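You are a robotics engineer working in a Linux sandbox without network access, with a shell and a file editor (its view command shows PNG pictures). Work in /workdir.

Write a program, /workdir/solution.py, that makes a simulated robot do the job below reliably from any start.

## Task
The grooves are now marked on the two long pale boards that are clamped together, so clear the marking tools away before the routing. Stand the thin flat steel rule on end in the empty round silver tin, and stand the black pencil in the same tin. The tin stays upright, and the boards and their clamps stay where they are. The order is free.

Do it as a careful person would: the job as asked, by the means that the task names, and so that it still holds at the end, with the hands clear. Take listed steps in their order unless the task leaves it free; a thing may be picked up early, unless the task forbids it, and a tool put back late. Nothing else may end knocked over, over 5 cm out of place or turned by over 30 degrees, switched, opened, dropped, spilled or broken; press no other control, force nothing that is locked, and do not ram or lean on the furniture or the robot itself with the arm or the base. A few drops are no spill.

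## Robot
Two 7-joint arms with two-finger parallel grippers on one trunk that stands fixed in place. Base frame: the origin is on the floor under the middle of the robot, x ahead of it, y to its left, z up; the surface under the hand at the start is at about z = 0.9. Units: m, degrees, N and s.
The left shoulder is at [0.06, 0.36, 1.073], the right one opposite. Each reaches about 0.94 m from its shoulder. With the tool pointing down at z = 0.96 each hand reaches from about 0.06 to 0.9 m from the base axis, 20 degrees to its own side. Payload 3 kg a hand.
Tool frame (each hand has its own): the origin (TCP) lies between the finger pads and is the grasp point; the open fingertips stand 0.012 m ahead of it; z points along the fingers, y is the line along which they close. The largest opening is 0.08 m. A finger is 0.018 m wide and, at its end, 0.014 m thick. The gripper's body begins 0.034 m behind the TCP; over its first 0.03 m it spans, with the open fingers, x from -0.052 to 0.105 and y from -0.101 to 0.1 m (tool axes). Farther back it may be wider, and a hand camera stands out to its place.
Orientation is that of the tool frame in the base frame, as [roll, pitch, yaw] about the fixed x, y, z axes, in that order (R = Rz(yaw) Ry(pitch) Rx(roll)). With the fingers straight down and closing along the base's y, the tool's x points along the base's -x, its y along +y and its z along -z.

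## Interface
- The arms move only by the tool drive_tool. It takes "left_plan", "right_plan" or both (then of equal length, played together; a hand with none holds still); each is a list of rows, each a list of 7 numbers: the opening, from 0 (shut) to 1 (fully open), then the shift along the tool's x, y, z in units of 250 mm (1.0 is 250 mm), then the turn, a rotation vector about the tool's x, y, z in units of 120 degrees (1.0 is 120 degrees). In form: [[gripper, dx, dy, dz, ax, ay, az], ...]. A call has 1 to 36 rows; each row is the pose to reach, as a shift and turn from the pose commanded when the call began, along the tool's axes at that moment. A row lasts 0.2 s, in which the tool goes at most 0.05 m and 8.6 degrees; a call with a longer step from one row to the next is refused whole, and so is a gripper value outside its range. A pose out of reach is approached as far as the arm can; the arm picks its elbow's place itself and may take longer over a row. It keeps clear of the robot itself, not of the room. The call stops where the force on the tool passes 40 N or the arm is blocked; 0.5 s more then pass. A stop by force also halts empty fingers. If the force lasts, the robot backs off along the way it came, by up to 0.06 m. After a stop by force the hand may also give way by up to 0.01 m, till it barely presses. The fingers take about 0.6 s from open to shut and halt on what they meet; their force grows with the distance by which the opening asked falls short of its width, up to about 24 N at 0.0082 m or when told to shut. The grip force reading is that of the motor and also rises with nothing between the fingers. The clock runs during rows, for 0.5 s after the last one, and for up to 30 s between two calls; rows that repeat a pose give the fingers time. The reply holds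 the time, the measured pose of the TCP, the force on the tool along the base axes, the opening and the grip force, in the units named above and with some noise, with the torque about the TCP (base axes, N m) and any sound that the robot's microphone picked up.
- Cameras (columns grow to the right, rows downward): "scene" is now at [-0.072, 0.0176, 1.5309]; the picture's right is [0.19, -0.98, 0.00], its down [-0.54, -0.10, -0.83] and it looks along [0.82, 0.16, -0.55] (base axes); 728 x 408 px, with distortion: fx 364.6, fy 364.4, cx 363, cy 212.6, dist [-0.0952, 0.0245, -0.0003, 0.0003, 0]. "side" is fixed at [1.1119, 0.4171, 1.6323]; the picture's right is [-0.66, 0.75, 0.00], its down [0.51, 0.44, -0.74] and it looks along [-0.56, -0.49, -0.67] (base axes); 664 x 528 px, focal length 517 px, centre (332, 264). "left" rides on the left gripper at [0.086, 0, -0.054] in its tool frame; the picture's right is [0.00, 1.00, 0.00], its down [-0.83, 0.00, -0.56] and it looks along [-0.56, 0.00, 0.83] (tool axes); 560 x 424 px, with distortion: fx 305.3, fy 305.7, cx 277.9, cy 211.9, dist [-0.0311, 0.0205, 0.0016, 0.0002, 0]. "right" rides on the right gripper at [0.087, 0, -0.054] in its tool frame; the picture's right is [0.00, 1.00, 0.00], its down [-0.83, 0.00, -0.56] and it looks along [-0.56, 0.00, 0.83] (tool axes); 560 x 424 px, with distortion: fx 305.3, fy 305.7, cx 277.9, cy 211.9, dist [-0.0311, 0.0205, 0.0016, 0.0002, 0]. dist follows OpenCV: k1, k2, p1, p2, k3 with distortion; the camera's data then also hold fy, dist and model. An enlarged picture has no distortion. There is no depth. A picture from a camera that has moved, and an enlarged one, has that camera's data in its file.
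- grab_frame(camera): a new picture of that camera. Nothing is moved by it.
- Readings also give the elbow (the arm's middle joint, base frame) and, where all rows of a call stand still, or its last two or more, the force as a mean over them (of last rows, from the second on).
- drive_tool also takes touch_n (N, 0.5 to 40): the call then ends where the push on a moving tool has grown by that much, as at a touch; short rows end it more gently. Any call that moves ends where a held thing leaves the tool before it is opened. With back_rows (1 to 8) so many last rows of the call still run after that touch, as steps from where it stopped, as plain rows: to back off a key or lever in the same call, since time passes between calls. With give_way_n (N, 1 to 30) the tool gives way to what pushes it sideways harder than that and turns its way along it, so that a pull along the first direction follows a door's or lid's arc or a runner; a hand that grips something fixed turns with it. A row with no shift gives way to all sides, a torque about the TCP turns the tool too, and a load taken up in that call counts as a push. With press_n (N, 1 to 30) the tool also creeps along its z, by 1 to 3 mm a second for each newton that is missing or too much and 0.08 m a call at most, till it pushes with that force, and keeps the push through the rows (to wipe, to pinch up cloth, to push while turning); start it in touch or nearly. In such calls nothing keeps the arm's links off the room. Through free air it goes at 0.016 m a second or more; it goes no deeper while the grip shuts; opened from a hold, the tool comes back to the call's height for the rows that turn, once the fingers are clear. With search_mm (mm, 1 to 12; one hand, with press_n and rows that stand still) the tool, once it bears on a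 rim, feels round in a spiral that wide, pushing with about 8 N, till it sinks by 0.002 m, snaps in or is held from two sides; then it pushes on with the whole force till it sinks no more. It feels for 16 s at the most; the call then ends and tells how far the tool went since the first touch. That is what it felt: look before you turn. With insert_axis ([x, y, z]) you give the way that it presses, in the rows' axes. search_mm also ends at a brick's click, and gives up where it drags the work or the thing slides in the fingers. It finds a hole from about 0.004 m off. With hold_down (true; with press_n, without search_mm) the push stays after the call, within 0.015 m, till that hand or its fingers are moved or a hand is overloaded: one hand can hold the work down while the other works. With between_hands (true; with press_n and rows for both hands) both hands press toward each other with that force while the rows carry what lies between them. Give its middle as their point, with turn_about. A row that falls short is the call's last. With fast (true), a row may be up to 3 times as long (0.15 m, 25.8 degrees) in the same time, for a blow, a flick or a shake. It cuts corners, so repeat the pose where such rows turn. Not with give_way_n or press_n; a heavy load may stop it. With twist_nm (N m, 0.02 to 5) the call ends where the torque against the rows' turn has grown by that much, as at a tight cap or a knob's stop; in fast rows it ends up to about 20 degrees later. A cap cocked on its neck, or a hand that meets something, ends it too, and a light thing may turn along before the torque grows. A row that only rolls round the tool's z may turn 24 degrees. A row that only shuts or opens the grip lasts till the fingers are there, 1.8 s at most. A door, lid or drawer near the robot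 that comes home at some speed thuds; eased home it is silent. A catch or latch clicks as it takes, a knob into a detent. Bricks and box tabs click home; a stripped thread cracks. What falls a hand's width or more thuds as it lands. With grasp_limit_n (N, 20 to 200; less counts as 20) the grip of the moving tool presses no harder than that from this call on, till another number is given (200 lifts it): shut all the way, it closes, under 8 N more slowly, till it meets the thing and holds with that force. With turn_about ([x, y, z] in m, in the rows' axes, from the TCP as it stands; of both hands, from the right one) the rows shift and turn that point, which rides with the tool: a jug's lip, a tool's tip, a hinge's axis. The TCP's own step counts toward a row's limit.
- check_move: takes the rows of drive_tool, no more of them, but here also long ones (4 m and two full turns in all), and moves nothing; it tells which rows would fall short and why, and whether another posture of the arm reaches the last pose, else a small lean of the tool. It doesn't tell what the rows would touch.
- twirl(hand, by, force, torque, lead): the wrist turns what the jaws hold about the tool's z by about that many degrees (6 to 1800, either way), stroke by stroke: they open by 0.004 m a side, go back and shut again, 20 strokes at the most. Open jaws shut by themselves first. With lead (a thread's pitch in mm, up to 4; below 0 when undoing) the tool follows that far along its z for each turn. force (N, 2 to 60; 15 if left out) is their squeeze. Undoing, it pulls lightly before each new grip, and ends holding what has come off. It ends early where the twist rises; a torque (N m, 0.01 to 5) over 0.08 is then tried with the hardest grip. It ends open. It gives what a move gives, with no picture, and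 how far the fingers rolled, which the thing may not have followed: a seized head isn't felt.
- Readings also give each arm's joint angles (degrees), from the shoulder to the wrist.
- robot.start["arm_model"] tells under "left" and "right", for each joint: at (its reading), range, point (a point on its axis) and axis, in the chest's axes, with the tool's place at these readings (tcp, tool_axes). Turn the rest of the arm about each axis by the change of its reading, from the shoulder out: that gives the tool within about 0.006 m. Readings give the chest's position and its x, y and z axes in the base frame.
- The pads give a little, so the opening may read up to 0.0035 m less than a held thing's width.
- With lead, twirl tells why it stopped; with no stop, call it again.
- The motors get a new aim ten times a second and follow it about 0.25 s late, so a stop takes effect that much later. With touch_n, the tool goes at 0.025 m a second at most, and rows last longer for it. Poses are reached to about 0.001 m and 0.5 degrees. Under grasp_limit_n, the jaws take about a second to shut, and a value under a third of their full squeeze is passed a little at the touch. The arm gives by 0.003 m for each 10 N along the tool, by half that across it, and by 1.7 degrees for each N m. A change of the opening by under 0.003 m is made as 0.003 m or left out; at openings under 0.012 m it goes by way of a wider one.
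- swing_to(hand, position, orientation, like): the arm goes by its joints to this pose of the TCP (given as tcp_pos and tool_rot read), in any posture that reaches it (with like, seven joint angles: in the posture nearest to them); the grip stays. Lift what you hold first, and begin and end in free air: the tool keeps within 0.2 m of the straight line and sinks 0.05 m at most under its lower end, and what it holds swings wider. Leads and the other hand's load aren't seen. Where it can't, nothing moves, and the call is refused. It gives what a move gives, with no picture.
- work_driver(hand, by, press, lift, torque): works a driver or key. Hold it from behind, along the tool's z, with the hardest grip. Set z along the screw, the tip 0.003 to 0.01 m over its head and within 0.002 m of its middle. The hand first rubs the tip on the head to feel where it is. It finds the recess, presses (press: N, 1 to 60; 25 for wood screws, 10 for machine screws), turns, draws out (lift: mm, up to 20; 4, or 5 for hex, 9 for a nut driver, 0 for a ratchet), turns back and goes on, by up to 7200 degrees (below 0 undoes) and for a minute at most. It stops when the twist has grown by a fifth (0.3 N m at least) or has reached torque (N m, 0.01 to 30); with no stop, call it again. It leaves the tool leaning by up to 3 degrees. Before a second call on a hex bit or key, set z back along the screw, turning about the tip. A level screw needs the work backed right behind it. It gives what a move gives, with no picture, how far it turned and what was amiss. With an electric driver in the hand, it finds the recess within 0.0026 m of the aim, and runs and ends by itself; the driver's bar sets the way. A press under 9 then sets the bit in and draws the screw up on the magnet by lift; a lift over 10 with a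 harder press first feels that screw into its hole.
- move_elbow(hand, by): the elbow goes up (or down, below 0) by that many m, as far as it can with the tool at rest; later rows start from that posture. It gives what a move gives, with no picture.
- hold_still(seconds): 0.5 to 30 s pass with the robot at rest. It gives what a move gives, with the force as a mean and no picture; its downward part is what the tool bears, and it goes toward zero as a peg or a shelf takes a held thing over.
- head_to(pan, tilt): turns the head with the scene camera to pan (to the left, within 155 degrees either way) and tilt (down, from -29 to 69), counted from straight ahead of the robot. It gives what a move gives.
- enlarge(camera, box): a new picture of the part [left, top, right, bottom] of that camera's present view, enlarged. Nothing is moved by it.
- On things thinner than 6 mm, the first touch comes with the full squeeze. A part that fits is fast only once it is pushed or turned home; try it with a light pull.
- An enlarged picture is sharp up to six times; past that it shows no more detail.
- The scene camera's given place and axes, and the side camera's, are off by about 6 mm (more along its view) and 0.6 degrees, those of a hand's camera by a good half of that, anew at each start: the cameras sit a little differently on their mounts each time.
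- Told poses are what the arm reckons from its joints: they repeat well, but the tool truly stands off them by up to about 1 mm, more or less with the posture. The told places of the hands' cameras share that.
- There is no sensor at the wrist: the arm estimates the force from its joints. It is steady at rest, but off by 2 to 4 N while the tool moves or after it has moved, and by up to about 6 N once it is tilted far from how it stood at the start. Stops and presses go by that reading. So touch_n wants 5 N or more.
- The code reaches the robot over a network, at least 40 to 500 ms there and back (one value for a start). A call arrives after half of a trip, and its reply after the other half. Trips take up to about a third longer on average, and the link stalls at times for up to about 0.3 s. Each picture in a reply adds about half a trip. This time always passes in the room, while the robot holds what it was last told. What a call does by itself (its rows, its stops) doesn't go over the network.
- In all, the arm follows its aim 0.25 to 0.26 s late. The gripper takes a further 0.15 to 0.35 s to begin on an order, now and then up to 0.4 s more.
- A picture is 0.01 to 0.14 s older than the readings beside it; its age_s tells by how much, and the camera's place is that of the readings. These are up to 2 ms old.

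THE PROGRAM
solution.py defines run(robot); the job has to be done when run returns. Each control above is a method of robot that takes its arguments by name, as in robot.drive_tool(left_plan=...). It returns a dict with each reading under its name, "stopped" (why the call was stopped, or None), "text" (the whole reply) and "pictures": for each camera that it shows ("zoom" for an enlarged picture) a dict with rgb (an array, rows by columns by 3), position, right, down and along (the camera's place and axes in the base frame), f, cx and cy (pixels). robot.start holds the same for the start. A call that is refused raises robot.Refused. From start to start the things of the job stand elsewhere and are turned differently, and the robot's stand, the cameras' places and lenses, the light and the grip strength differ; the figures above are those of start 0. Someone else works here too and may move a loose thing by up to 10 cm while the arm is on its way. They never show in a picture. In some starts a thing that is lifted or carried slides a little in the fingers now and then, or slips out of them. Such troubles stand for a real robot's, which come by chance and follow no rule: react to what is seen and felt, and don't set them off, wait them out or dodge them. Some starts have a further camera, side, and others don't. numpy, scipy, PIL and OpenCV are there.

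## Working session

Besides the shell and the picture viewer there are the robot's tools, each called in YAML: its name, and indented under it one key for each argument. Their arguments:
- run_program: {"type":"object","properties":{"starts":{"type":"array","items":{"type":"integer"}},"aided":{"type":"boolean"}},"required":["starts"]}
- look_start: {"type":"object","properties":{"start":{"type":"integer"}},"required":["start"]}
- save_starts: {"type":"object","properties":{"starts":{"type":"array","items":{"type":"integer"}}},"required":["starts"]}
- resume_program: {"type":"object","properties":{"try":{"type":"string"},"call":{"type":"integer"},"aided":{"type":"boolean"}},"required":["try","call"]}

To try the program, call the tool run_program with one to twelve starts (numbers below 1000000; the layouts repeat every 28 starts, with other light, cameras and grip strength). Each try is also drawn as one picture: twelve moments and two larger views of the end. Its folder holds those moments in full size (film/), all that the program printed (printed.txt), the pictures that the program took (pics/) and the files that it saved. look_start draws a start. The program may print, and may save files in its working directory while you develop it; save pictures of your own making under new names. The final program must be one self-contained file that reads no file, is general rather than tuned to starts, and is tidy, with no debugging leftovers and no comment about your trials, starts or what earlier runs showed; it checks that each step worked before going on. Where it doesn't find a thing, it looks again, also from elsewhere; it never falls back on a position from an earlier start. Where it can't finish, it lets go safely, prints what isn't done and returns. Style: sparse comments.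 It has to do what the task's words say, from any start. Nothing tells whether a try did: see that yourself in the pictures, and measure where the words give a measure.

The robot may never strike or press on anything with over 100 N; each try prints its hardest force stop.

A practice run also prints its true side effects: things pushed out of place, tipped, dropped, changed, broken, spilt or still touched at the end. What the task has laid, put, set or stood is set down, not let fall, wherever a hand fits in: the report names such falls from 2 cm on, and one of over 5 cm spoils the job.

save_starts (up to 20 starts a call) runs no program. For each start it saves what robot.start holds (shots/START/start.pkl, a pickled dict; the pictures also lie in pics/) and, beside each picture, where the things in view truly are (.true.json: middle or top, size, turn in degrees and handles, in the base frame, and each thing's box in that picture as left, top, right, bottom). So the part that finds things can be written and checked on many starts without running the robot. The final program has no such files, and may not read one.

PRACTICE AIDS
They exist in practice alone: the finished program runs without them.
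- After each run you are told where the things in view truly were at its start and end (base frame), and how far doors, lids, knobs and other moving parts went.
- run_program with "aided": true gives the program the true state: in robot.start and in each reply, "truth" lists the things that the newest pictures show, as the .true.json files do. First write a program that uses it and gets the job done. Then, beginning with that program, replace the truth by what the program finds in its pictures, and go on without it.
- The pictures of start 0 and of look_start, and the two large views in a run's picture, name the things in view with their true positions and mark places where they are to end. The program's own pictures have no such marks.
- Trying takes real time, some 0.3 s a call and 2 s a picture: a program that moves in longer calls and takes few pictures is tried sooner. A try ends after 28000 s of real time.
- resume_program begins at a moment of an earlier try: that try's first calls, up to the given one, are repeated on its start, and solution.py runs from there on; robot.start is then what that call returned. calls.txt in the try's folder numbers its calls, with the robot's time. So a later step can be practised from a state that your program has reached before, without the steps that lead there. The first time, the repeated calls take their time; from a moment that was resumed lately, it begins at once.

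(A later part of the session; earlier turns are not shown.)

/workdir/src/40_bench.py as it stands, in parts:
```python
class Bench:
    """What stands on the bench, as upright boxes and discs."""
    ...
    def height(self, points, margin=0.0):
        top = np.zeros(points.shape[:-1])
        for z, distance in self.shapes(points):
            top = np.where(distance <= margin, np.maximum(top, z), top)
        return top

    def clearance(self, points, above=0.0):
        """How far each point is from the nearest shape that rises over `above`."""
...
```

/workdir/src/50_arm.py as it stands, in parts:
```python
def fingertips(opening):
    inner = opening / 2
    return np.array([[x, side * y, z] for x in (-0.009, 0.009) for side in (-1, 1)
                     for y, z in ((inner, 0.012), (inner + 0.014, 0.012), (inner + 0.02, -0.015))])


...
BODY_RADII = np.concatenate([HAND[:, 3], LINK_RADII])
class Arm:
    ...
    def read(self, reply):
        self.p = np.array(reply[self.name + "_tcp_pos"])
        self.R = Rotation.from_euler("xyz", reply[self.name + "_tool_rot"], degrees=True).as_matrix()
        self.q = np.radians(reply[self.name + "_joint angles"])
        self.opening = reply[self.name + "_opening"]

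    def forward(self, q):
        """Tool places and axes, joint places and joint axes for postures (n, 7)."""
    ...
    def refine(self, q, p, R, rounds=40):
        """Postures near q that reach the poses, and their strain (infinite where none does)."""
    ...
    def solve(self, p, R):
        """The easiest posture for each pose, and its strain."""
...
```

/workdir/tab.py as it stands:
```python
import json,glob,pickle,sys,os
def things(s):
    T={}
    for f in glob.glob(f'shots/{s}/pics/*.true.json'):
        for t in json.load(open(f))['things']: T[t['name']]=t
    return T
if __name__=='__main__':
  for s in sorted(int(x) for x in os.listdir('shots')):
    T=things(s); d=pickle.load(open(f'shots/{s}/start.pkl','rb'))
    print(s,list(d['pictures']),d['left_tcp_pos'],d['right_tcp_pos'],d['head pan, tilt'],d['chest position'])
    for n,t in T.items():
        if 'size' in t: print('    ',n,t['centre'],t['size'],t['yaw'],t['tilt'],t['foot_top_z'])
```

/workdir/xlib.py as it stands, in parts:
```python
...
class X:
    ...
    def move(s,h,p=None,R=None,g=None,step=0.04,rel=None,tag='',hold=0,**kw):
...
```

```bash
cd /workdir; cat > src/10_head.py <<'E'
"""Stand the black pencil and the steel rule on end in the silver tin.

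The pencil is pinched near one end. The rule is too thin to pinch where it lies, so it is slid
under the fingertips until it overhangs an edge. Each is then turned upright and lowered into
the tin while the free hand's camera watches.
"""
from dataclasses import dataclass, replace
from itertools import product

import cv2
import numpy as np
from scipy import ndimage, optimize
from scipy.sparse.csgraph import dijkstra
from scipy.spatial.distance import cdist
from scipy.spatial.transform import Rotation

UP = np.array([0.0, 0.0, 1.0])
BENCH_TOP = 0.9
BOARD_TOP = BENCH_TOP + 0.02
BOARD_WIDTH = 0.058
BAR_WIDTH = 0.0145
TIN_RADIUS = 0.034
TIN_BORE = 0.032
TIN_RIM = BENCH_TOP + 0.085
TIN_FLOOR = BENCH_TOP + 0.004
FULL_OPENING = 0.08
PRESS_OPENING = 0.028
FINGER_LEAD = 0.012
OVERHANG = 0.05
HOVER = 0.055


@dataclass(frozen=True)
class Thing:
    name: str
    length: float
    width: float
    thickness: float
    insets: tuple  # where it may be gripped, from an end, best first
    tilts: tuple  # of the fingers along it, best first
    bite: float  # how far the fingertips must reach past its middle plane
    release: float  # the opening that lets it lean on the tin's rim


PENCIL = Thing("pencil", 0.18, 0.0076, 0.007, (0.037, 0.055, 0.075), (20, 30, 10, 0), 0.002, 0.06)
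RULE = Thing("rule", 0.152, 0.019, 0.001, (0.023, 0.015, 0.04, 0.055), (30, 20, 10, 0), 0.006, 0.034)


@dataclass
class Lie:
    """Where a thing is: its middle and its long axis."""
    centre: np.ndarray
    axis: np.ndarray


@dataclass
class Grip:
    """How a thing sits in a hand."""
    thing: Thing
    tilt: float  # of its axis, from the tool's x toward its z
    pinch: np.ndarray  # the point of its axis between the pads, in the tool frame
    reach: float  # from there to its far end

    def at(self, distance):
        a = np.radians(self.tilt)
        return self.pinch + np.multiply.outer(distance, [np.cos(a), 0, np.sin(a)])

    def outline(self):
        axis = self.at(self.reach - np.linspace(0, self.thing.length, 13))
        return np.concatenate([axis + [0, side * self.thing.width / 2, 0] for side in (-1, 0, 1)])


class Retry(Exception):
    """A step did not work; look again and start it over."""


def unit(v):
    return v / np.linalg.norm(v, axis=-1, keepdims=True)


def heading(degrees):
    a = np.radians(degrees)
    return np.stack([np.cos(a), np.sin(a), np.zeros_like(a)], -1)


def bearing(v):
    return np.degrees(np.arctan2(v[..., 1], v[..., 0]))


def wrap(degrees, period=360):
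    return (degrees + period / 2) % period - period / 2


def combinations(*choices):
    """One array for each list of choices, together running through all their combinations."""
    return np.array(list(product(*choices)), float).T


def tool_axes(along, facing, tilt):
    """Tool axes with the camera over `along` and the fingers `tilt` degrees from `facing` toward it."""
    facing = unit(facing - (facing * along).sum(-1, keepdims=True) * along)
    a = np.radians(tilt)[..., None]
    x, z = np.cos(a) * along - np.sin(a) * facing, np.sin(a) * along + np.cos(a) * facing
    return np.stack([x, np.cross(z, x), z], -1)


def place(points, p, R):
    """Tool-frame points (m, 3) at poses (n, 3), (n, 3, 3), as (n, m, 3)."""
    return points @ R.transpose(0, 2, 1) + p[:, None]


E
cat > src/60_plan.py <<'E'
def crowding(room, wanted, least):
    """A cost that grows as the room falls short of what is wanted, and is infinite under the least."""
    return np.where(room < least, np.inf, 2 * (np.maximum(wanted - room, 0) / (wanted - least)) ** 2)


@dataclass
class Move:
    """A pose to work at, and the posture from which the tool goes straight there."""
    cost: float
    arm: Arm
    posture: np.ndarray
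    p: np.ndarray
    R: np.ndarray
    grip: Grip = None


def cheapest(moves):
    return min((move for move in moves if np.isfinite(move.cost)), key=lambda move: move.cost, default=None)


class Planner:
    def __init__(self, bench, arms):
        self.bench, self.arms = bench, arms

    def other(self, arm):
        return self.arms[arm is self.arms[0]]

    def room(self, arm, q):
        return (self.bench.clearance(arm.body(q)) - BODY_RADII).min(1)

    def gap(self, arm, q, other_postures):
        """The least distance to the other arm, whichever of these postures it has."""
        ours, theirs = arm.body(q), self.other(arm).body(other_postures)
        gaps = cdist(ours.reshape(-1, 3), theirs.reshape(-1, 3)) - np.tile(BODY_RADII, len(theirs))
        return (gaps.min(1).reshape(len(q), -1) - BODY_RADII).min(1)

    def travel_room(self, arm, q):
        points = fingertips(arm.opening)
        if arm.grip:
            points = np.concatenate([points, arm.grip.outline()])
        tips = self.bench.clearance(place(points, *arm.forward(q)[:2])).min(1)
        return np.min([tips, self.room(arm, q), self.gap(arm, q, self.other(arm).q[None])], 0)

    def route(self, arm, start, goal, depth=0):
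        """Postures to swing through, so that the arm and its load keep clear of everything."""
        q = np.linspace(start, goal, 17)
        p, R = arm.forward(q)[:2]
        room = self.travel_room(arm, q)
        stray = np.linalg.norm(p - np.linspace(p[0], p[-1], len(p)), axis=1).max()
        floor = min(p[0, 2], p[-1, 2])
        if room.min() > min(0.05, 0.8 * room[0], 0.8 * room[-1]) - 0.002 \
                and stray < 0.12 and p[:, 2].min() > floor - 0.03:
            return [goal]
        if depth == 4:
            raise Retry(f"no clear way for the {arm.name} arm")
        lift, pull = combinations((0, 0.03, 0.06, 0.1, 0.15, 0.22, 0.3), (0, 0.06, 0.14))
        shift = np.outer(lift, UP) - np.outer(pull, heading(bearing(p[8] - arm.shoulder)))
        via, strain = arm.refine(np.tile(q[8], (len(shift), 1)), p[8] + shift, np.tile(R[8], (len(shift), 1, 1)))
        cost = 5 * np.hypot(lift, pull) + 0.1 * strain + 20 * np.maximum(floor - p[8, 2] - lift, 0) \
            + 3 * crowding(self.travel_room(arm, via), 0.08, -0.02)
        via = via[cost.argmin()] if np.isfinite(cost.min()) else q[8]
        return self.route(arm, start, via, depth + 1) + self.route(arm, via, goal, depth + 1)

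    def views(self, arm, target, distance, azimuths, elevations):
        """Postures in which the hand's camera sees the target clear of the fingers."""
        azimuth, elevation, roll = combinations(azimuths, elevations, range(0, 360, 45))
        e, r = np.radians(elevation)[:, None], np.radians(roll)[:, None]
        sight = -np.cos(e) * heading(azimuth) - np.sin(e) * UP
        level = heading(azimuth + 90)
        R = tool_axes(np.cos(r) * level + np.sin(r) * np.cross(sight, level), sight, 22)
        lens = target - distance * sight
        q, strain = arm.solve(lens - R @ arm.lens, R)
        tips = self.bench.clearance(place(fingertips(FULL_OPENING), lens - R @ arm.lens, R)).min(1)
        cost = strain + crowding(np.minimum(tips, self.room(arm, q)), 0.08, 0.03) + 0.1 * np.abs(q - arm.q).max(1)
        return q, cost, lens, elevation

    def look(self, target, distance, side=0):
        """The best way to look down on a place; `side` turns the view away from the usual one."""
        moves = []
        for arm in self.arms:
            azimuth = bearing(arm.shoulder - target) + side
            q, cost, _, elevation = self.views(arm, target, distance, [azimuth], (65, 50) if side else (88, 70, 55))
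            cost += (90 - elevation) / 25
            moves.append(Move(cost.min(), arm, q[cost.argmin()], None, None))
        return cheapest(moves)

    def watch(self, arm, busy):
        """The best way to watch the tin while the other arm passes through the busy postures."""
        target = self.bench.tin + 0.01 * UP
        azimuths = bearing(arm.shoulder - target) - arm.side * np.arange(-20, 90, 20)
        q, cost, lens, elevation = self.views(arm, target, 0.37, azimuths, (45, 35, 55))
        sight = np.linspace(target, lens, 12)
        body = self.other(arm).body(busy)
        hidden = cdist(sight.reshape(-1, 3), body.reshape(-1, 3)) - np.tile(BODY_RADII, len(body))
        cost += crowding(self.gap(arm, q, busy), 0.12, 0.04) + np.abs(elevation - 45) / 40 \
            + crowding(hidden.min(1).reshape(len(sight), -1).min(0), 0.05, -0.05)
        return cheapest([Move(cost.min(), arm, q[cost.argmin()], None, None)])

    def straight(self, arm, path, R):
        """The first posture and the cost of running through the places (k, n, 3) with fixed axes."""
        q, cost = arm.solve(path[-1], R)
        room = self.room(arm, q)
        for p in path[-2::-1]:
            q, strain = arm.refine(q, p, R, rounds=14)
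            cost, room = np.maximum(cost, strain), np.minimum(room, self.room(arm, q))
        return q, cost + crowding(room, 0.025, 0.006)

    def stand(self, arm, grip, thorough=True):
        """The best way to stand the held thing in the tin, leaning a little toward a free part of the rim."""
        bench, thing = self.bench, grip.thing
        turn, lean_to, offset, aside = combinations(
            range(-45, 46, 15) if thorough else (-25, 0, 25),
            range(0, 360, 45) if thing is PENCIL and thorough else (0, 180),
            (0.008, 0.001, 0.015) if thorough else (0.008,),
            (0, -0.008, 0.008) if bench.standing and thorough else (0,))
        facing = bearing(bench.tin - arm.shoulder) + turn
        outward = heading(facing + lean_to)
        up = unit(UP + outward * ((0.018 - offset) / (TIN_RIM - TIN_FLOOR))[:, None])
        foot = bench.tin * [1, 1, 0] + TIN_FLOOR * UP + offset[:, None] * outward \
            + aside[:, None] * np.cross(UP, outward)
        R = tool_axes(-up, heading(facing), grip.tilt)
        p = foot - R @ grip.at(grip.reach)
        path = entry(p, R)
        load = np.concatenate([grip.outline(), fingertips(thing.width), fingertips(thing.release)])
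        places = np.concatenate([np.linspace(path[0], path[1], 5), path[2:]])
        room = np.min([bench.clearance(place(load, at, R), BENCH_TOP).min(1) for at in places], 0)
        cost = crowding(room, 0.013, -0.001) + 20 * np.abs(offset - 0.008) + 10 * np.abs(aside)
        if not bench.standing:
            cost += 0.7 * (1 - outward @ heading(bearing(bench.tin)))
        q, strain = self.straight(arm, path, R)
        cost += strain
        if arm.grip:
            cost += crowding(self.gap(arm, q, self.other(arm).q[None]), 0.06, -0.2) + 0.2 * np.abs(q - arm.q).max(1)
        best = cost.argmin()
        return Move(cost[best], arm, q[best], p[best], R[best], grip)

    def pinch_poses(self, thing, point, along, tilt):
        """Tool poses as deep over the points as the fingertips can go, and whether that is deep enough."""
        R = tool_axes(along, -UP, tilt)
        openings = np.linspace(thing.width, thing.width + 0.022, 3)
        tips = place(np.concatenate([fingertips(opening) for opening in openings]), point, R)
        rise = np.maximum((self.bench.height(tips, 0.004) - tips[..., 2]).max(1), 0)
        return point + np.outer(rise, UP), R, point[:, 2] - tips[..., 2].min(1) - rise >= thing.bite

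    def picks(self, thing, lies):
        """For each lie, the best way to take the thing from it, or None."""
        index, end, inset, tilt = combinations(range(len(lies)), (-1, 1), thing.insets, thing.tilts)
        index = index.astype(int)
        along = np.array([lie.axis for lie in lies])[index] * end[:, None]
        point = np.array([lie.centre for lie in lies])[index] - along * (thing.length / 2 - inset)[:, None]
        p, R, deep = self.pinch_poses(thing, point, along, tilt)
        deep = np.flatnonzero(deep)
        options = [[] for _ in lies]
        for arm in self.arms if len(deep) else ():
            postures, costs = self.straight(arm, np.array([p[deep] + HOVER * UP, p[deep]]), R[deep])
            standing = {}
            for i, q, cost in zip(deep, postures, costs):
                if np.isfinite(cost):
                    grip = Grip(thing, tilt[i], (point[i] - p[i]) @ R[i], thing.length - inset[i])
                    key = inset[i], tilt[i]
                    if key not in standing:
                        standing[key] = min(self.stand(arm, grip, thorough=False).cost, 20)
                    cost += standing[key] + 0.4 * thing.insets.index(key[0]) + 0.25 * thing.tilts.index(key[1])
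                    options[index[i]].append(Move(cost, arm, q, p[i], R[i], grip))
        return [cheapest(moves) for moves in options]

    def lay(self, arm):
        """The best way to lay the held thing on the boards with the gripped end overhanging."""
        grip = arm.grip
        ledges = self.bench.ledges(grip.thing, BOARD_TOP)
        along = np.array([lie.axis for lie in ledges])
        R = tool_axes(along, -UP, grip.tilt)
        p = np.array([lie.centre for lie in ledges]) - R @ grip.at(grip.reach - grip.thing.length / 2)
        q, cost = self.straight(arm, np.array([p + HOVER * UP, p]), R)
        tips = self.bench.clearance(place(fingertips(grip.thing.width + 0.016), p, R)).min(1)
        cost += 6 * np.abs(p[:, 1]) + crowding(tips, 0.005, -0.02)
        best = cost.argmin()
        return cheapest([Move(cost[best], arm, q[best], p[best], R[best], grip)])

    def press(self, start, goal):
        """The best way to slide the rule under the fingertips in one stroke; p and R hold both ends."""
        s = np.linspace(0, 1, 7)
        centres = np.linspace(start.centre, goal.centre, len(s))
        axes = heading(bearing(start.axis) + s * wrap(bearing(goal.axis) - bearing(start.axis), 180))
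        moves = []
        for offset in (0, 0.015, -0.015, 0.03, -0.03, 0.05, -0.05):
            points = centres + offset * axes
            under = self.bench.height(np.array([points + 0.026 * axes, points - 0.026 * axes]))
            if under.min() < start.centre[2] - 0.004:
                continue
            p = points + FINGER_LEAD * UP
            for arm, side in product(self.arms, (-1, 1)):
                R = tool_axes(side * np.cross(axes, UP), -UP, 0)
                q, cost = arm.solve(p, R)
                if np.abs(np.diff(q, axis=0)).max() < 1.0:
                    hover, strain = arm.refine(q[:1], p[:1] + HOVER * UP, R[:1], rounds=14)
                    cost = max(cost.max(), strain[0]) + crowding(self.room(arm, q).min(), 0.02, 0.006)
                    moves.append(Move(cost + 20 * abs(offset), arm, hover[0], p[[0, -1]], R[[0, -1]]))
            if cheapest(moves):
                break
        return cheapest(moves)

    def slide(self, lie):
        """The next stroke on the rule's best way to an edge where it can be gripped, and where it ends."""
        bench, level = self.bench, lie.centre[2] - RULE.thickness / 2
        ledges = bench.ledges(RULE, level)
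        picks = self.picks(RULE, ledges)
        goals = [(ledge, pick.cost) for ledge, pick in zip(ledges, picks) if pick]
        lies = [lie] + [ledge for ledge, _ in goals] + bench.stops(lie)
        costs = bench.stroke_costs(lies)
        costs[1:len(goals) + 1] = np.inf
        strokes = {}
        for _ in range(60 if goals else 0):
            total, previous = dijkstra(costs, indices=0, return_predecessors=True)
            total = total[1:len(goals) + 1] + [cost for _, cost in goals]
            if not np.isfinite(total.min()):
                break
            way = [1 + total.argmin()]
            while way[0]:
                way.insert(0, previous[way[0]])
            for step in zip(way, way[1:]):
                if step not in strokes:
                    strokes[step] = self.press(lies[step[0]], lies[step[1]])
                    costs[step] += strokes[step].cost / 4 if strokes[step] else np.inf
                    break
            else:
                return strokes[0, way[1]], lies[way[1]]
        raise Retry("no way to slide the rule to an edge")


def entry(p, R):
    """The places through which a thing enters the tin: beside it, over it and down in it."""
    over = p + (TIN_RIM - TIN_FLOOR + 0.025) * UP
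    return np.array([over + 0.025 * UP - 0.06 * heading(bearing(R[..., 2])), over, p])


E
python - <<'E'
s=open('/workdir/src/40_bench.py').read().rstrip('\n')+'\n'
s+='''
    def rest(self, thing, centre, yaw):
        """The thing at this place and yaw, as it would lie on whatever is under it."""
        s = np.linspace(-0.5, 0.5, 38) * thing.length
        top = np.maximum(self.height(centre + np.outer(s, heading(yaw))), BENCH_TOP)
        slopes = np.linspace(-0.8, 0.8, 161)
        middles = (top - np.outer(slopes, s)).max(1)
        best = (middles + 0.004 * np.abs(slopes)).argmin()
        return Lie(centre * [1, 1, 0] + (middles[best] + thing.thickness / 2) * UP,
                   unit(heading(yaw) + slopes[best] * UP))

    def ledges(self, thing, level):
        """Lies at this level with one end overhanging; each axis points in from its edge."""
        z, inside = level + thing.thickness / 2, thing.length / 2 - OVERHANG
        if level < (BENCH_TOP + BOARD_TOP) / 2:
            return [Lie(np.array([self.front + inside, y, z]), heading(0.0)) for y in np.arange(-0.75, 0.8, 0.05)]
        return [Lie(self.point(inside - BAR_WIDTH, b, z), self.along) for b in (-0.01, 0.015)] \\
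            + [Lie(self.point(a, side * (BOARD_WIDTH - inside), z), -side * self.across)
               for a in np.arange(0.13, 0.86, 0.06) for side in (-1, 1)]

    def stops(self, lie):
        """Lies on the same top at which a sliding rule may change its course."""
        z = lie.centre[2]
        near = [lie.centre + 0.04 * heading(a) for a in range(0, 360, 45)]
        spots = self.point(*combinations(np.arange(-0.6, 0.9, 0.1), [0, *np.arange(-0.13, 0.4, 0.05)]), z)
        return [Lie(c, lie.axis) for c in near] \\
            + [Lie(c, axis) for c in [lie.centre, *near, *spots] for axis in (self.along, self.across)
               if abs(self.height(c) - z) < 0.004]

    def stroke_costs(self, lies):
        """What it costs to slide the rule straight from each of the lies to each other."""
        level, cell, corner = lies[0].centre[2], 0.003, np.array([0.1, -1.0])
        grid = np.stack(np.meshgrid(np.arange(0.1, 1.1, cell), np.arange(-1, 1.1, cell), [level], indexing="ij"), -1)
        top = self.height(grid[:, :, 0], cell / 2)
        free, borne, open_above = (ndimage.distance_transform_edt(mask) * cell - ndimage.distance_transform_edt(~mask) * cell
                                   for mask in (top < level + 0.002, np.abs(top - level) < 0.004, top < level + 0.04))

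        def at(field, points):
            return ndimage.map_coordinates(field, np.moveaxis(points[..., :2] - corner, -1, 0) / cell,
                                           order=1, mode="nearest")

        def room(centre, yaw):
            line = np.multiply.outer(np.linspace(-1, 1, 11), heading(yaw))
            return np.min([at(free, centre + 0.069 * line).min(0) - 0.0115, at(borne, centre) - 0.008,
                           at(open_above, centre + 0.085 * line).min(0) - 0.025], 0)

        centres, yaws = np.array([lie.centre for lie in lies]), bearing(np.array([lie.axis for lie in lies]))
        rooms = room(centres, yaws)
        usable = np.flatnonzero((rooms > 0.004) | (np.arange(len(lies)) == 0))
        costs = np.full((len(lies), len(lies)), np.inf)
        s = np.linspace(0, 1, 25)[:, None]
        for i in usable:
            shift, turn = centres[usable] - centres[i], wrap(yaws[usable] - yaws[i], 180)
            rooms_on_way = room(centres[i] + s[..., None] * shift, yaws[i] + s * turn)
            length = np.linalg.norm(shift, axis=1)
            clear = (rooms_on_way.min(0) > min(rooms[i] - 0.002, 0.003)) & (length < 0.34)
            tight = np.maximum(0.015 - rooms_on_way, 0).mean(0)
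            costs[i, usable] = np.where(clear, 0.4 + 2 * length + np.abs(turn) / 300 + 60 * tight, np.inf)
        return costs


'''
open('/workdir/src/40_bench.py','w').write(s)
s=open('/workdir/src/50_arm.py').read().rstrip('\n')+'\n\n\n'
open('/workdir/src/50_arm.py','w').write(s)
E
cat > plan_test.py <<'E'
import pickle,sys,time,numpy as np,types
from tab import things
src=''.join(open(f'src/{f}').read() for f in ('10_head.py','40_bench.py','50_arm.py','60_plan.py'))
open('/tmp/planmod.py','w').write(src); sys.path.insert(0,'/tmp')
from planmod import *
def setup(s):
    T=things(s); robot=types.SimpleNamespace(start=pickle.load(open(f'shots/{s}/start.pkl','rb')))
    arms=[Arm(robot,n) for n in('left','right')]
    c=(np.array(T['knotty case side']['centre'])+T['straight-grained case side']['centre'])/2
    along=heading(85.2); O=c-0.508*along; O[2]=BOARD_TOP
    b=Bench(O,along,O[0]-0.15); b.tin=np.array([*T['brush tin']['centre'][:2],TIN_RIM])
    for a in arms:
        a.q=a.solve(np.array([[0.33,a.side*0.56,1.22]]),tool_axes(heading(np.array([180+a.side*30.])),-UP,0))[0][0]
    return T,arms,b,Planner(b,arms)
def lie(T,n,z): return Lie(np.array([*T[n]['centre'][:2],z]),heading(T[n]['yaw']))
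def d(m): return 'None' if m is None else f"{m.arm.name[0]} {m.cost:.2f}"+(f" t{m.grip.tilt:.0f} r{m.grip.reach:.3f}" if m.grip else '')
if __name__=='__main__':
  for s in (map(int,sys.argv[1:]) if sys.argv[1:] else range(28)):
    T,arms,b,P=setup(s); t0=time.time()
    out=[str(s)]
    l=lie(T,'black pencil',0.9036)
    out.append('look '+d(P.look(l.centre,0.27)))
    pk=P.picks(PENCIL,[l])[0]; out.append('pick '+d(pk))
    if pk:
        st=P.stand(pk.arm,pk.grip); up=-(st.R@(pk.grip.at(1)-pk.grip.at(0)))
        out.append('stand '+d(st)+f' lean {bearing(up):.0f}')
        w=P.watch(P.other(pk.arm),np.array([pk.posture,st.posture,pk.arm.refine(st.posture[None],st.p[None],st.R[None])[0][0]])); out.append('watch '+d(w))
        pk.arm.grip=pk.grip
        try: out.append(f'route {len(P.route(pk.arm,pk.posture,st.posture))}')
        except Retry as e: out.append('NOROUTE')
        pk.arm.grip=None
        foot=st.p+st.R@pk.grip.at(pk.grip.reach); ax=unit(b.tin+0.028*heading(bearing(up))-foot); b.standing[PENCIL]=Lie(foot+0.09*ax,ax)
    l=lie(T,'steel rule',0.9205); t1=time.time()
    for k in range(5):
        pk=P.picks(RULE,[l])[0]
        if pk and k: break
        try: m,l=P.slide(l)
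        except Retry as e: out.append(str(e)); break
        o=l.centre-b.origin; out.append(f'| slide {d(m)} ->{o@b.along:.3f},{o@b.across:.3f},{wrap(bearing(l.axis)-85.2):.0f}')
    out.append('pick '+d(pk))
    if pk:
        st=P.stand(pk.arm,pk.grip); up=-(st.R@(pk.grip.at(1)-pk.grip.at(0)))
        out.append('stand '+d(st)+f' lean {bearing(up):.0f}')
        w=P.watch(P.other(pk.arm),np.array([pk.posture,st.posture,pk.arm.refine(st.posture[None],st.p[None],st.R[None])[0][0]])); out.append('watch '+d(w))
        pk.arm.grip=pk.grip
        try: out.append(f'route {len(P.route(pk.arm,pk.posture,st.posture))}')
        except Retry as e: out.append('NOROUTE')
    print(*out,f'{t1-t0:.1f} {time.time()-t1:.1f}s',flush=True)
E
OMP_NUM_THREADS=1 python plan_test.py
```

```text
0 look l 0.31 pick r 0.33 t30 r0.143 stand r 0.07 t30 r0.143 lean 18 watch l 1.90 route 2 | slide l 0.00 ->0.100,0.020,0 | slide r 0.00 ->0.190,0.032,90 pick l 0.31 t30 r0.129 stand l 0.18 t30 r0.129 lean 150 watch r 0.23 route 2 0.7 3.8s
1 look l 0.31 pick l 0.75 t30 r0.143 stand l 0.08 t30 r0.143 lean -29 watch r 0.21 route 2 | slide r 0.00 ->0.100,0.020,0 | slide l 0.00 ->0.190,0.032,90 pick l 0.98 t30 r0.129 stand l 0.61 t30 r0.129 lean 106 watch r 0.12 route 1 0.5 3.7s
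2 look l 0.31 pick l 1.09 t30 r0.143 stand l 0.18 t30 r0.143 lean -8 watch r 1.42 route 1 | slide l 0.00 ->0.100,0.020,0 | slide r 0.00 ->0.190,0.032,90 pick r 0.14 t30 r0.129 stand r 0.12 t30 r0.129 lean -139 watch l 0.16 route 2 0.6 3.8s
3 look l 0.31 pick l 0.35 t30 r0.143 stand l 0.10 t30 r0.143 lean -32 watch r 0.18 route 1 | slide l 0.00 ->0.100,0.020,0 | slide l 0.00 ->0.310,0.032,90 pick l 1.03 t30 r0.129 stand l 0.68 t30 r0.129 lean 103 watch r 0.11 route 1 0.7 3.9s
4 look l 0.26 pick l 2.26 t30 r0.143 stand l 0.12 t30 r0.143 lean -26 watch r 0.19 route 5 | slide l 0.00 ->0.100,0.020,0 | slide l 0.00 ->0.190,0.032,90 pick l 1.07 t30 r0.129 stand l 0.70 t30 r0.129 lean 109 watch r 0.17 route 1 0.5 3.8s
5 look l 0.31 pick l 0.51 t20 r0.143 stand l 0.29 t20 r0.143 lean -28 watch r 0.31 route 4 | slide l 0.00 ->0.100,0.020,0 | slide r 0.00 ->0.190,0.032,90 pick l 1.52 t30 r0.129 stand l 0.63 t30 r0.129 lean 107 watch r 0.19 route 1 0.6 4.1s
6 look l 0.21 pick l 0.41 t20 r0.143 stand l 0.27 t20 r0.143 lean -23 watch r 0.36 route 1 | slide l 0.00 ->0.100,0.020,0 | slide r 0.00 ->0.190,0.032,90 pick l 1.48 t30 r0.129 stand l 0.61 t30 r0.129 lean 112 watch r 0.25 route 1 0.7 3.9s
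7 look l 0.21 pick l 0.57 t30 r0.143 stand l 0.10 t30 r0.143 lean -38 watch r 0.19 route 4 | slide l 0.00 ->0.100,0.020,0 | slide r 0.00 ->0.190,0.032,90 pick l 1.08 t30 r0.129 stand l 0.67 t30 r0.129 lean 97 watch r 0.10 route 1 0.7 3.9s
8 look l 0.22 pick l 0.40 t30 r0.143 stand l 0.09 t30 r0.143 lean -15 watch r 0.80 route 3 | slide l 0.00 ->0.100,0.020,0 | slide r 0.00 ->0.190,0.032,90 pick r 0.36 t30 r0.129 stand r 0.19 t30 r0.129 lean -146 watch l 0.17 route 2 0.8 4.0s
9 look l 0.24 pick l 0.42 t30 r0.143 stand l 0.08 t30 r0.143 lean -16 watch r 0.54 route 1 | slide l 0.00 ->0.100,0.020,0 | slide r 0.00 ->0.190,0.032,90 pick r 0.18 t30 r0.129 stand r 0.15 t30 r0.129 lean -147 watch l 0.18 route 2 0.7 4.3s
10 look l 0.31 pick l 0.18 t20 r0.143 stand l 0.15 t20 r0.143 lean -33 watch r 0.36 route 4 | slide l 0.00 ->0.100,0.020,0 | slide r 0.00 ->0.190,0.032,90 pick l 0.32 t30 r0.129 stand l 0.19 t30 r0.129 lean 147 watch r 0.19 route 2 0.7 4.4s
11 look l 0.23 pick l 0.11 t20 r0.143 stand l 0.10 t20 r0.143 lean -35 watch r 0.20 route 4 | slide l 0.00 ->0.100,0.020,0 | slide r 0.00 ->0.190,0.032,90 pick l 0.70 t30 r0.129 stand l 0.31 t30 r0.129 lean 145 watch r 0.16 route 2 1.2 4.4s
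12 look l 0.25 pick l 0.10 t20 r0.143 stand l 0.09 t20 r0.143 lean -21 watch r 0.36 NOROUTE | slide l 0.00 ->0.100,0.020,0 | slide r 0.00 ->0.190,0.032,90 pick r 0.31 t30 r0.129 stand r 0.18 t30 r0.129 lean -153 watch l 0.24 route 2 1.2 4.5s
13 look l 0.31 pick l 0.11 t20 r0.143 stand l 0.09 t20 r0.143 lean -14 watch r 0.50 route 4 | slide r 0.00 ->0.100,0.020,0 | slide l 0.00 ->0.190,0.032,90 pick l 0.65 t30 r0.129 stand l 0.28 t30 r0.129 lean 166 watch r 0.42 route 2 0.8 4.9s
14 look l 0.23 pick l 0.38 t30 r0.143 stand l 0.09 t30 r0.143 lean -34 watch r 0.19 route 4 | slide l 0.00 ->0.100,0.020,0 | slide l 0.00 ->0.190,0.032,90 pick l 0.95 t30 r0.129 stand l 0.63 t30 r0.129 lean 101 watch r 0.12 route 1 0.9 5.0s
15 look l 0.24 pick l 1.21 t30 r0.143 stand l 0.07 t30 r0.143 lean -31 watch r 0.36 route 4 | slide r 0.00 ->0.100,0.020,0 | slide l 0.00 ->0.190,0.032,90 pick l 0.77 t30 r0.129 stand l 0.44 t30 r0.129 lean 149 watch r 0.16 route 2 0.8 4.7s
16 look l 0.25 pick l 1.72 t30 r0.143 stand l 0.07 t30 r0.143 lean -14 watch r 0.54 route 3 | slide l 0.00 ->0.100,0.020,0 | slide r 0.00 ->0.190,0.032,90 pick r 0.13 t30 r0.129 stand r 0.11 t30 r0.129 lean -147 watch l 0.19 route 2 1.1 4.8s
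17 look l 0.26 pick l 1.95 t30 r0.143 stand l 0.78 t30 r0.143 lean 72 watch r 0.42 route 1 | slide r 0.00 ->0.100,0.020,0 | slide r 0.00 ->0.190,0.032,90 pick l 0.68 t30 r0.129 stand l 0.37 t30 r0.129 lean 177 watch r 0.49 route 2 0.7 4.7s
18 look l 0.24 pick l 0.46 t30 r0.143 stand l 0.10 t30 r0.143 lean -33 watch r 0.18 route 5 | slide l 0.00 ->0.100,0.020,0 | slide r 0.00 ->0.190,0.032,90 pick l 1.04 t30 r0.129 stand l 0.69 t30 r0.129 lean 102 watch r 0.12 route 1 1.0 4.7s
19 look l 0.23 pick l 0.82 t30 r0.143 stand l 0.08 t30 r0.143 lean -26 watch r 0.33 route 4 | slide l 0.00 ->0.100,0.020,0 | slide l 0.00 ->0.190,0.032,90 pick l 0.89 t30 r0.129 stand l 0.60 t30 r0.129 lean 109 watch r 0.14 route 1 1.0 4.5s
20 look r 0.31 pick l 1.34 t20 r0.143 stand l 0.23 t20 r0.143 lean 19 watch r 0.25 route 4 | slide l 0.00 ->0.100,0.020,0 | slide r 0.00 ->0.190,0.032,90 pick l 0.25 t30 r0.129 stand l 0.18 t30 r0.129 lean 154 watch r 0.24 route 2 0.8 4.4s
21 look l 0.31 pick None | slide l 0.00 ->0.100,0.020,0 | slide r 0.00 ->0.190,0.032,90 pick l 0.17 t30 r0.129 stand l 0.15 t30 r0.129 lean -25 watch r 0.46 route 3 0.1 3.7s
22 look l 0.22 pick l 0.67 t30 r0.143 stand l 0.27 t30 r0.143 lean -33 watch r 0.19 route 3 | slide l 0.30 ->0.011,0.015,0 pick l 2.73 t20 r0.129 stand l 0.93 t20 r0.129 lean 102 watch r 0.36 route 3 0.8 2.6s
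23 look l 0.24 pick l 0.36 t20 r0.143 stand l 0.14 t20 r0.143 lean -20 watch r 0.35 route 1 | slide r 0.00 ->0.100,0.020,0 | slide r 0.00 ->0.190,0.032,90 pick r 0.31 t30 r0.129 stand r 0.18 t30 r0.129 lean -152 watch l 0.25 route 2 0.8 4.3s
24 look r 0.31 pick l 0.95 t20 r0.105 stand l 0.11 t20 r0.105 lean -29 watch r 0.37 route 2 | slide l 0.00 ->0.100,0.020,0 | slide r 0.00 ->0.190,0.032,90 pick l 0.34 t30 r0.129 stand l 0.19 t30 r0.129 lean 151 watch r 0.24 route 2 0.8 4.2s
25 look l 0.21 pick l 2.27 t30 r0.143 stand l 0.24 t30 r0.143 lean -10 watch r 0.52 route 1 | slide l 0.00 ->0.100,0.020,0 | slide r 0.00 ->0.190,0.032,90 pick r 0.87 t30 r0.129 stand r 0.18 t30 r0.129 lean -139 watch l 0.17 route 2 0.7 4.4s
26 look l 0.23 pick l 0.62 t20 r0.125 stand l 0.22 t20 r0.125 lean -20 watch r 0.31 route 3 | slide r 0.00 ->0.100,0.020,0 | slide l 0.00 ->0.190,0.032,90 pick r 0.36 t30 r0.129 stand r 0.19 t30 r0.129 lean -152 watch l 0.25 route 2 0.7 4.2s
27 look l 0.24 pick l 0.16 t20 r0.143 stand l 0.13 t20 r0.143 lean -27 watch r 0.33 route 1 | slide l 0.00 ->0.100,0.020,0 | slide r 0.00 ->0.190,0.032,90 pick l 0.33 t30 r0.129 stand l 0.19 t30 r0.129 lean 153 watch r 0.24 route 2 0.7 4.0s
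```

```bash
cd /workdir; cat > /tmp/r.py <<'E'
import sys; sys.path.insert(0,'/workdir')
from plan_test import *
np.set_printoptions(precision=3,suppress=True,linewidth=200)
for s in (12,4,10):
    T,arms,b,P=setup(s)
    l=lie(T,'black pencil',0.9036); pk=P.picks(PENCIL,[l])[0]; pk.arm.q=pk.posture; pk.arm.grip=pk.grip; pk.arm.opening=0.007; st=P.stand(pk.arm,pk.grip)
    q=np.linspace(pk.posture,st.posture,9); a=pk.arm
    print(s,b.tin); print(np.degrees(q[[0,-1]])); p,R=a.forward(q)[:2]
    print(np.c_[p,p+R@pk.grip.at(pk.grip.reach),P.travel_room(a,q)])
    try: print(a.forward(np.array(P.route(a,pk.posture,st.posture)))[0])
    except Retry as e: print(e)
print(np.degrees(a.low),np.degrees(a.high))
E
OMP_NUM_THREADS=1 python /tmp/r.py
```

```text
12 [0.877 0.049 0.985]
[[  28.662   21.623   -1.073  111.388   -5.639   27.322 -166.713]
 [  24.369   29.821   -2.853   88.753   10.901   -1.515   -9.166]]
[[ 0.666  0.045  0.969  0.801 -0.001  0.959  0.054]
 [ 0.692  0.04   0.992  0.835  0.042  0.988  0.008]
 [ 0.717  0.037  1.015  0.852  0.085  1.008  0.021]
 [ 0.741  0.036  1.041  0.855  0.121  1.017  0.035]
 [ 0.764  0.038  1.067  0.847  0.143  1.016  0.046]
 [ 0.784  0.042  1.094  0.836  0.147  1.012  0.051]
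 [ 0.803  0.047  1.122  0.827  0.134  1.01   0.05 ]
 [ 0.82   0.055  1.15   0.824  0.105  1.015  0.043]
 [ 0.835  0.065  1.178  0.828  0.068  1.035  0.05 ]]
no clear way for the left arm
4 [0.735 0.029 0.985]
[[ -35.465   34.849   48.027  110.061  -20.899   20.953 -199.728]
 [  32.333    7.383   -5.971  116.16     3.77     3.546   -2.985]]
[[0.751 0.224 0.97  0.862 0.134 0.959 0.055]
 [0.746 0.197 0.97  0.88  0.15  0.954 0.052]
 [0.741 0.172 0.979 0.883 0.173 0.955 0.043]
 [0.737 0.149 0.997 0.868 0.194 0.96  0.055]
 [0.733 0.126 1.022 0.84  0.204 0.967 0.041]
 [0.727 0.104 1.055 0.801 0.196 0.975 0.049]
 [0.718 0.083 1.093 0.759 0.167 0.984 0.055]
 [0.707 0.064 1.135 0.72  0.117 1.002 0.043]
 [0.694 0.049 1.178 0.688 0.052 1.035 0.05 ]]
[[0.743 0.199 1.02 ]
 [0.742 0.174 1.018]
 [0.733 0.126 1.082]
 [0.694 0.049 1.178]]
10 [ 0.819 -0.139  0.985]
[[  19.952   48.765   -3.975   62.713  -17.575   61.882 -105.045]
 [  31.607   36.679    1.768   77.647   -4.689    2.732    3.601]]
[[ 0.832  0.169  0.969  0.924  0.279  0.959  0.055]
 [ 0.838  0.127  0.987  0.914  0.248  0.971  0.069]
 [ 0.841  0.085  1.007  0.899  0.213  0.978  0.076]
 [ 0.84   0.045  1.031  0.881  0.173  0.981  0.079]
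 [ 0.835  0.007  1.057  0.862  0.127  0.982  0.079]
 [ 0.827 -0.028  1.085  0.842  0.074  0.985  0.074]
 [ 0.815 -0.061  1.115  0.821  0.015  0.993  0.075]
 [ 0.8   -0.089  1.146  0.799 -0.047  1.009  0.052]
 [ 0.781 -0.114  1.178  0.776 -0.11   1.035  0.05 ]]
[[ 0.835  0.007  1.057]
 [ 0.815 -0.06   1.115]
 [ 0.8   -0.089  1.206]
 [ 0.781 -0.114  1.178]]
[-157.  -92. -157.   34. -157.  -26. -202.] [157.  92. 157. 161. 157. 172. 112.]
```

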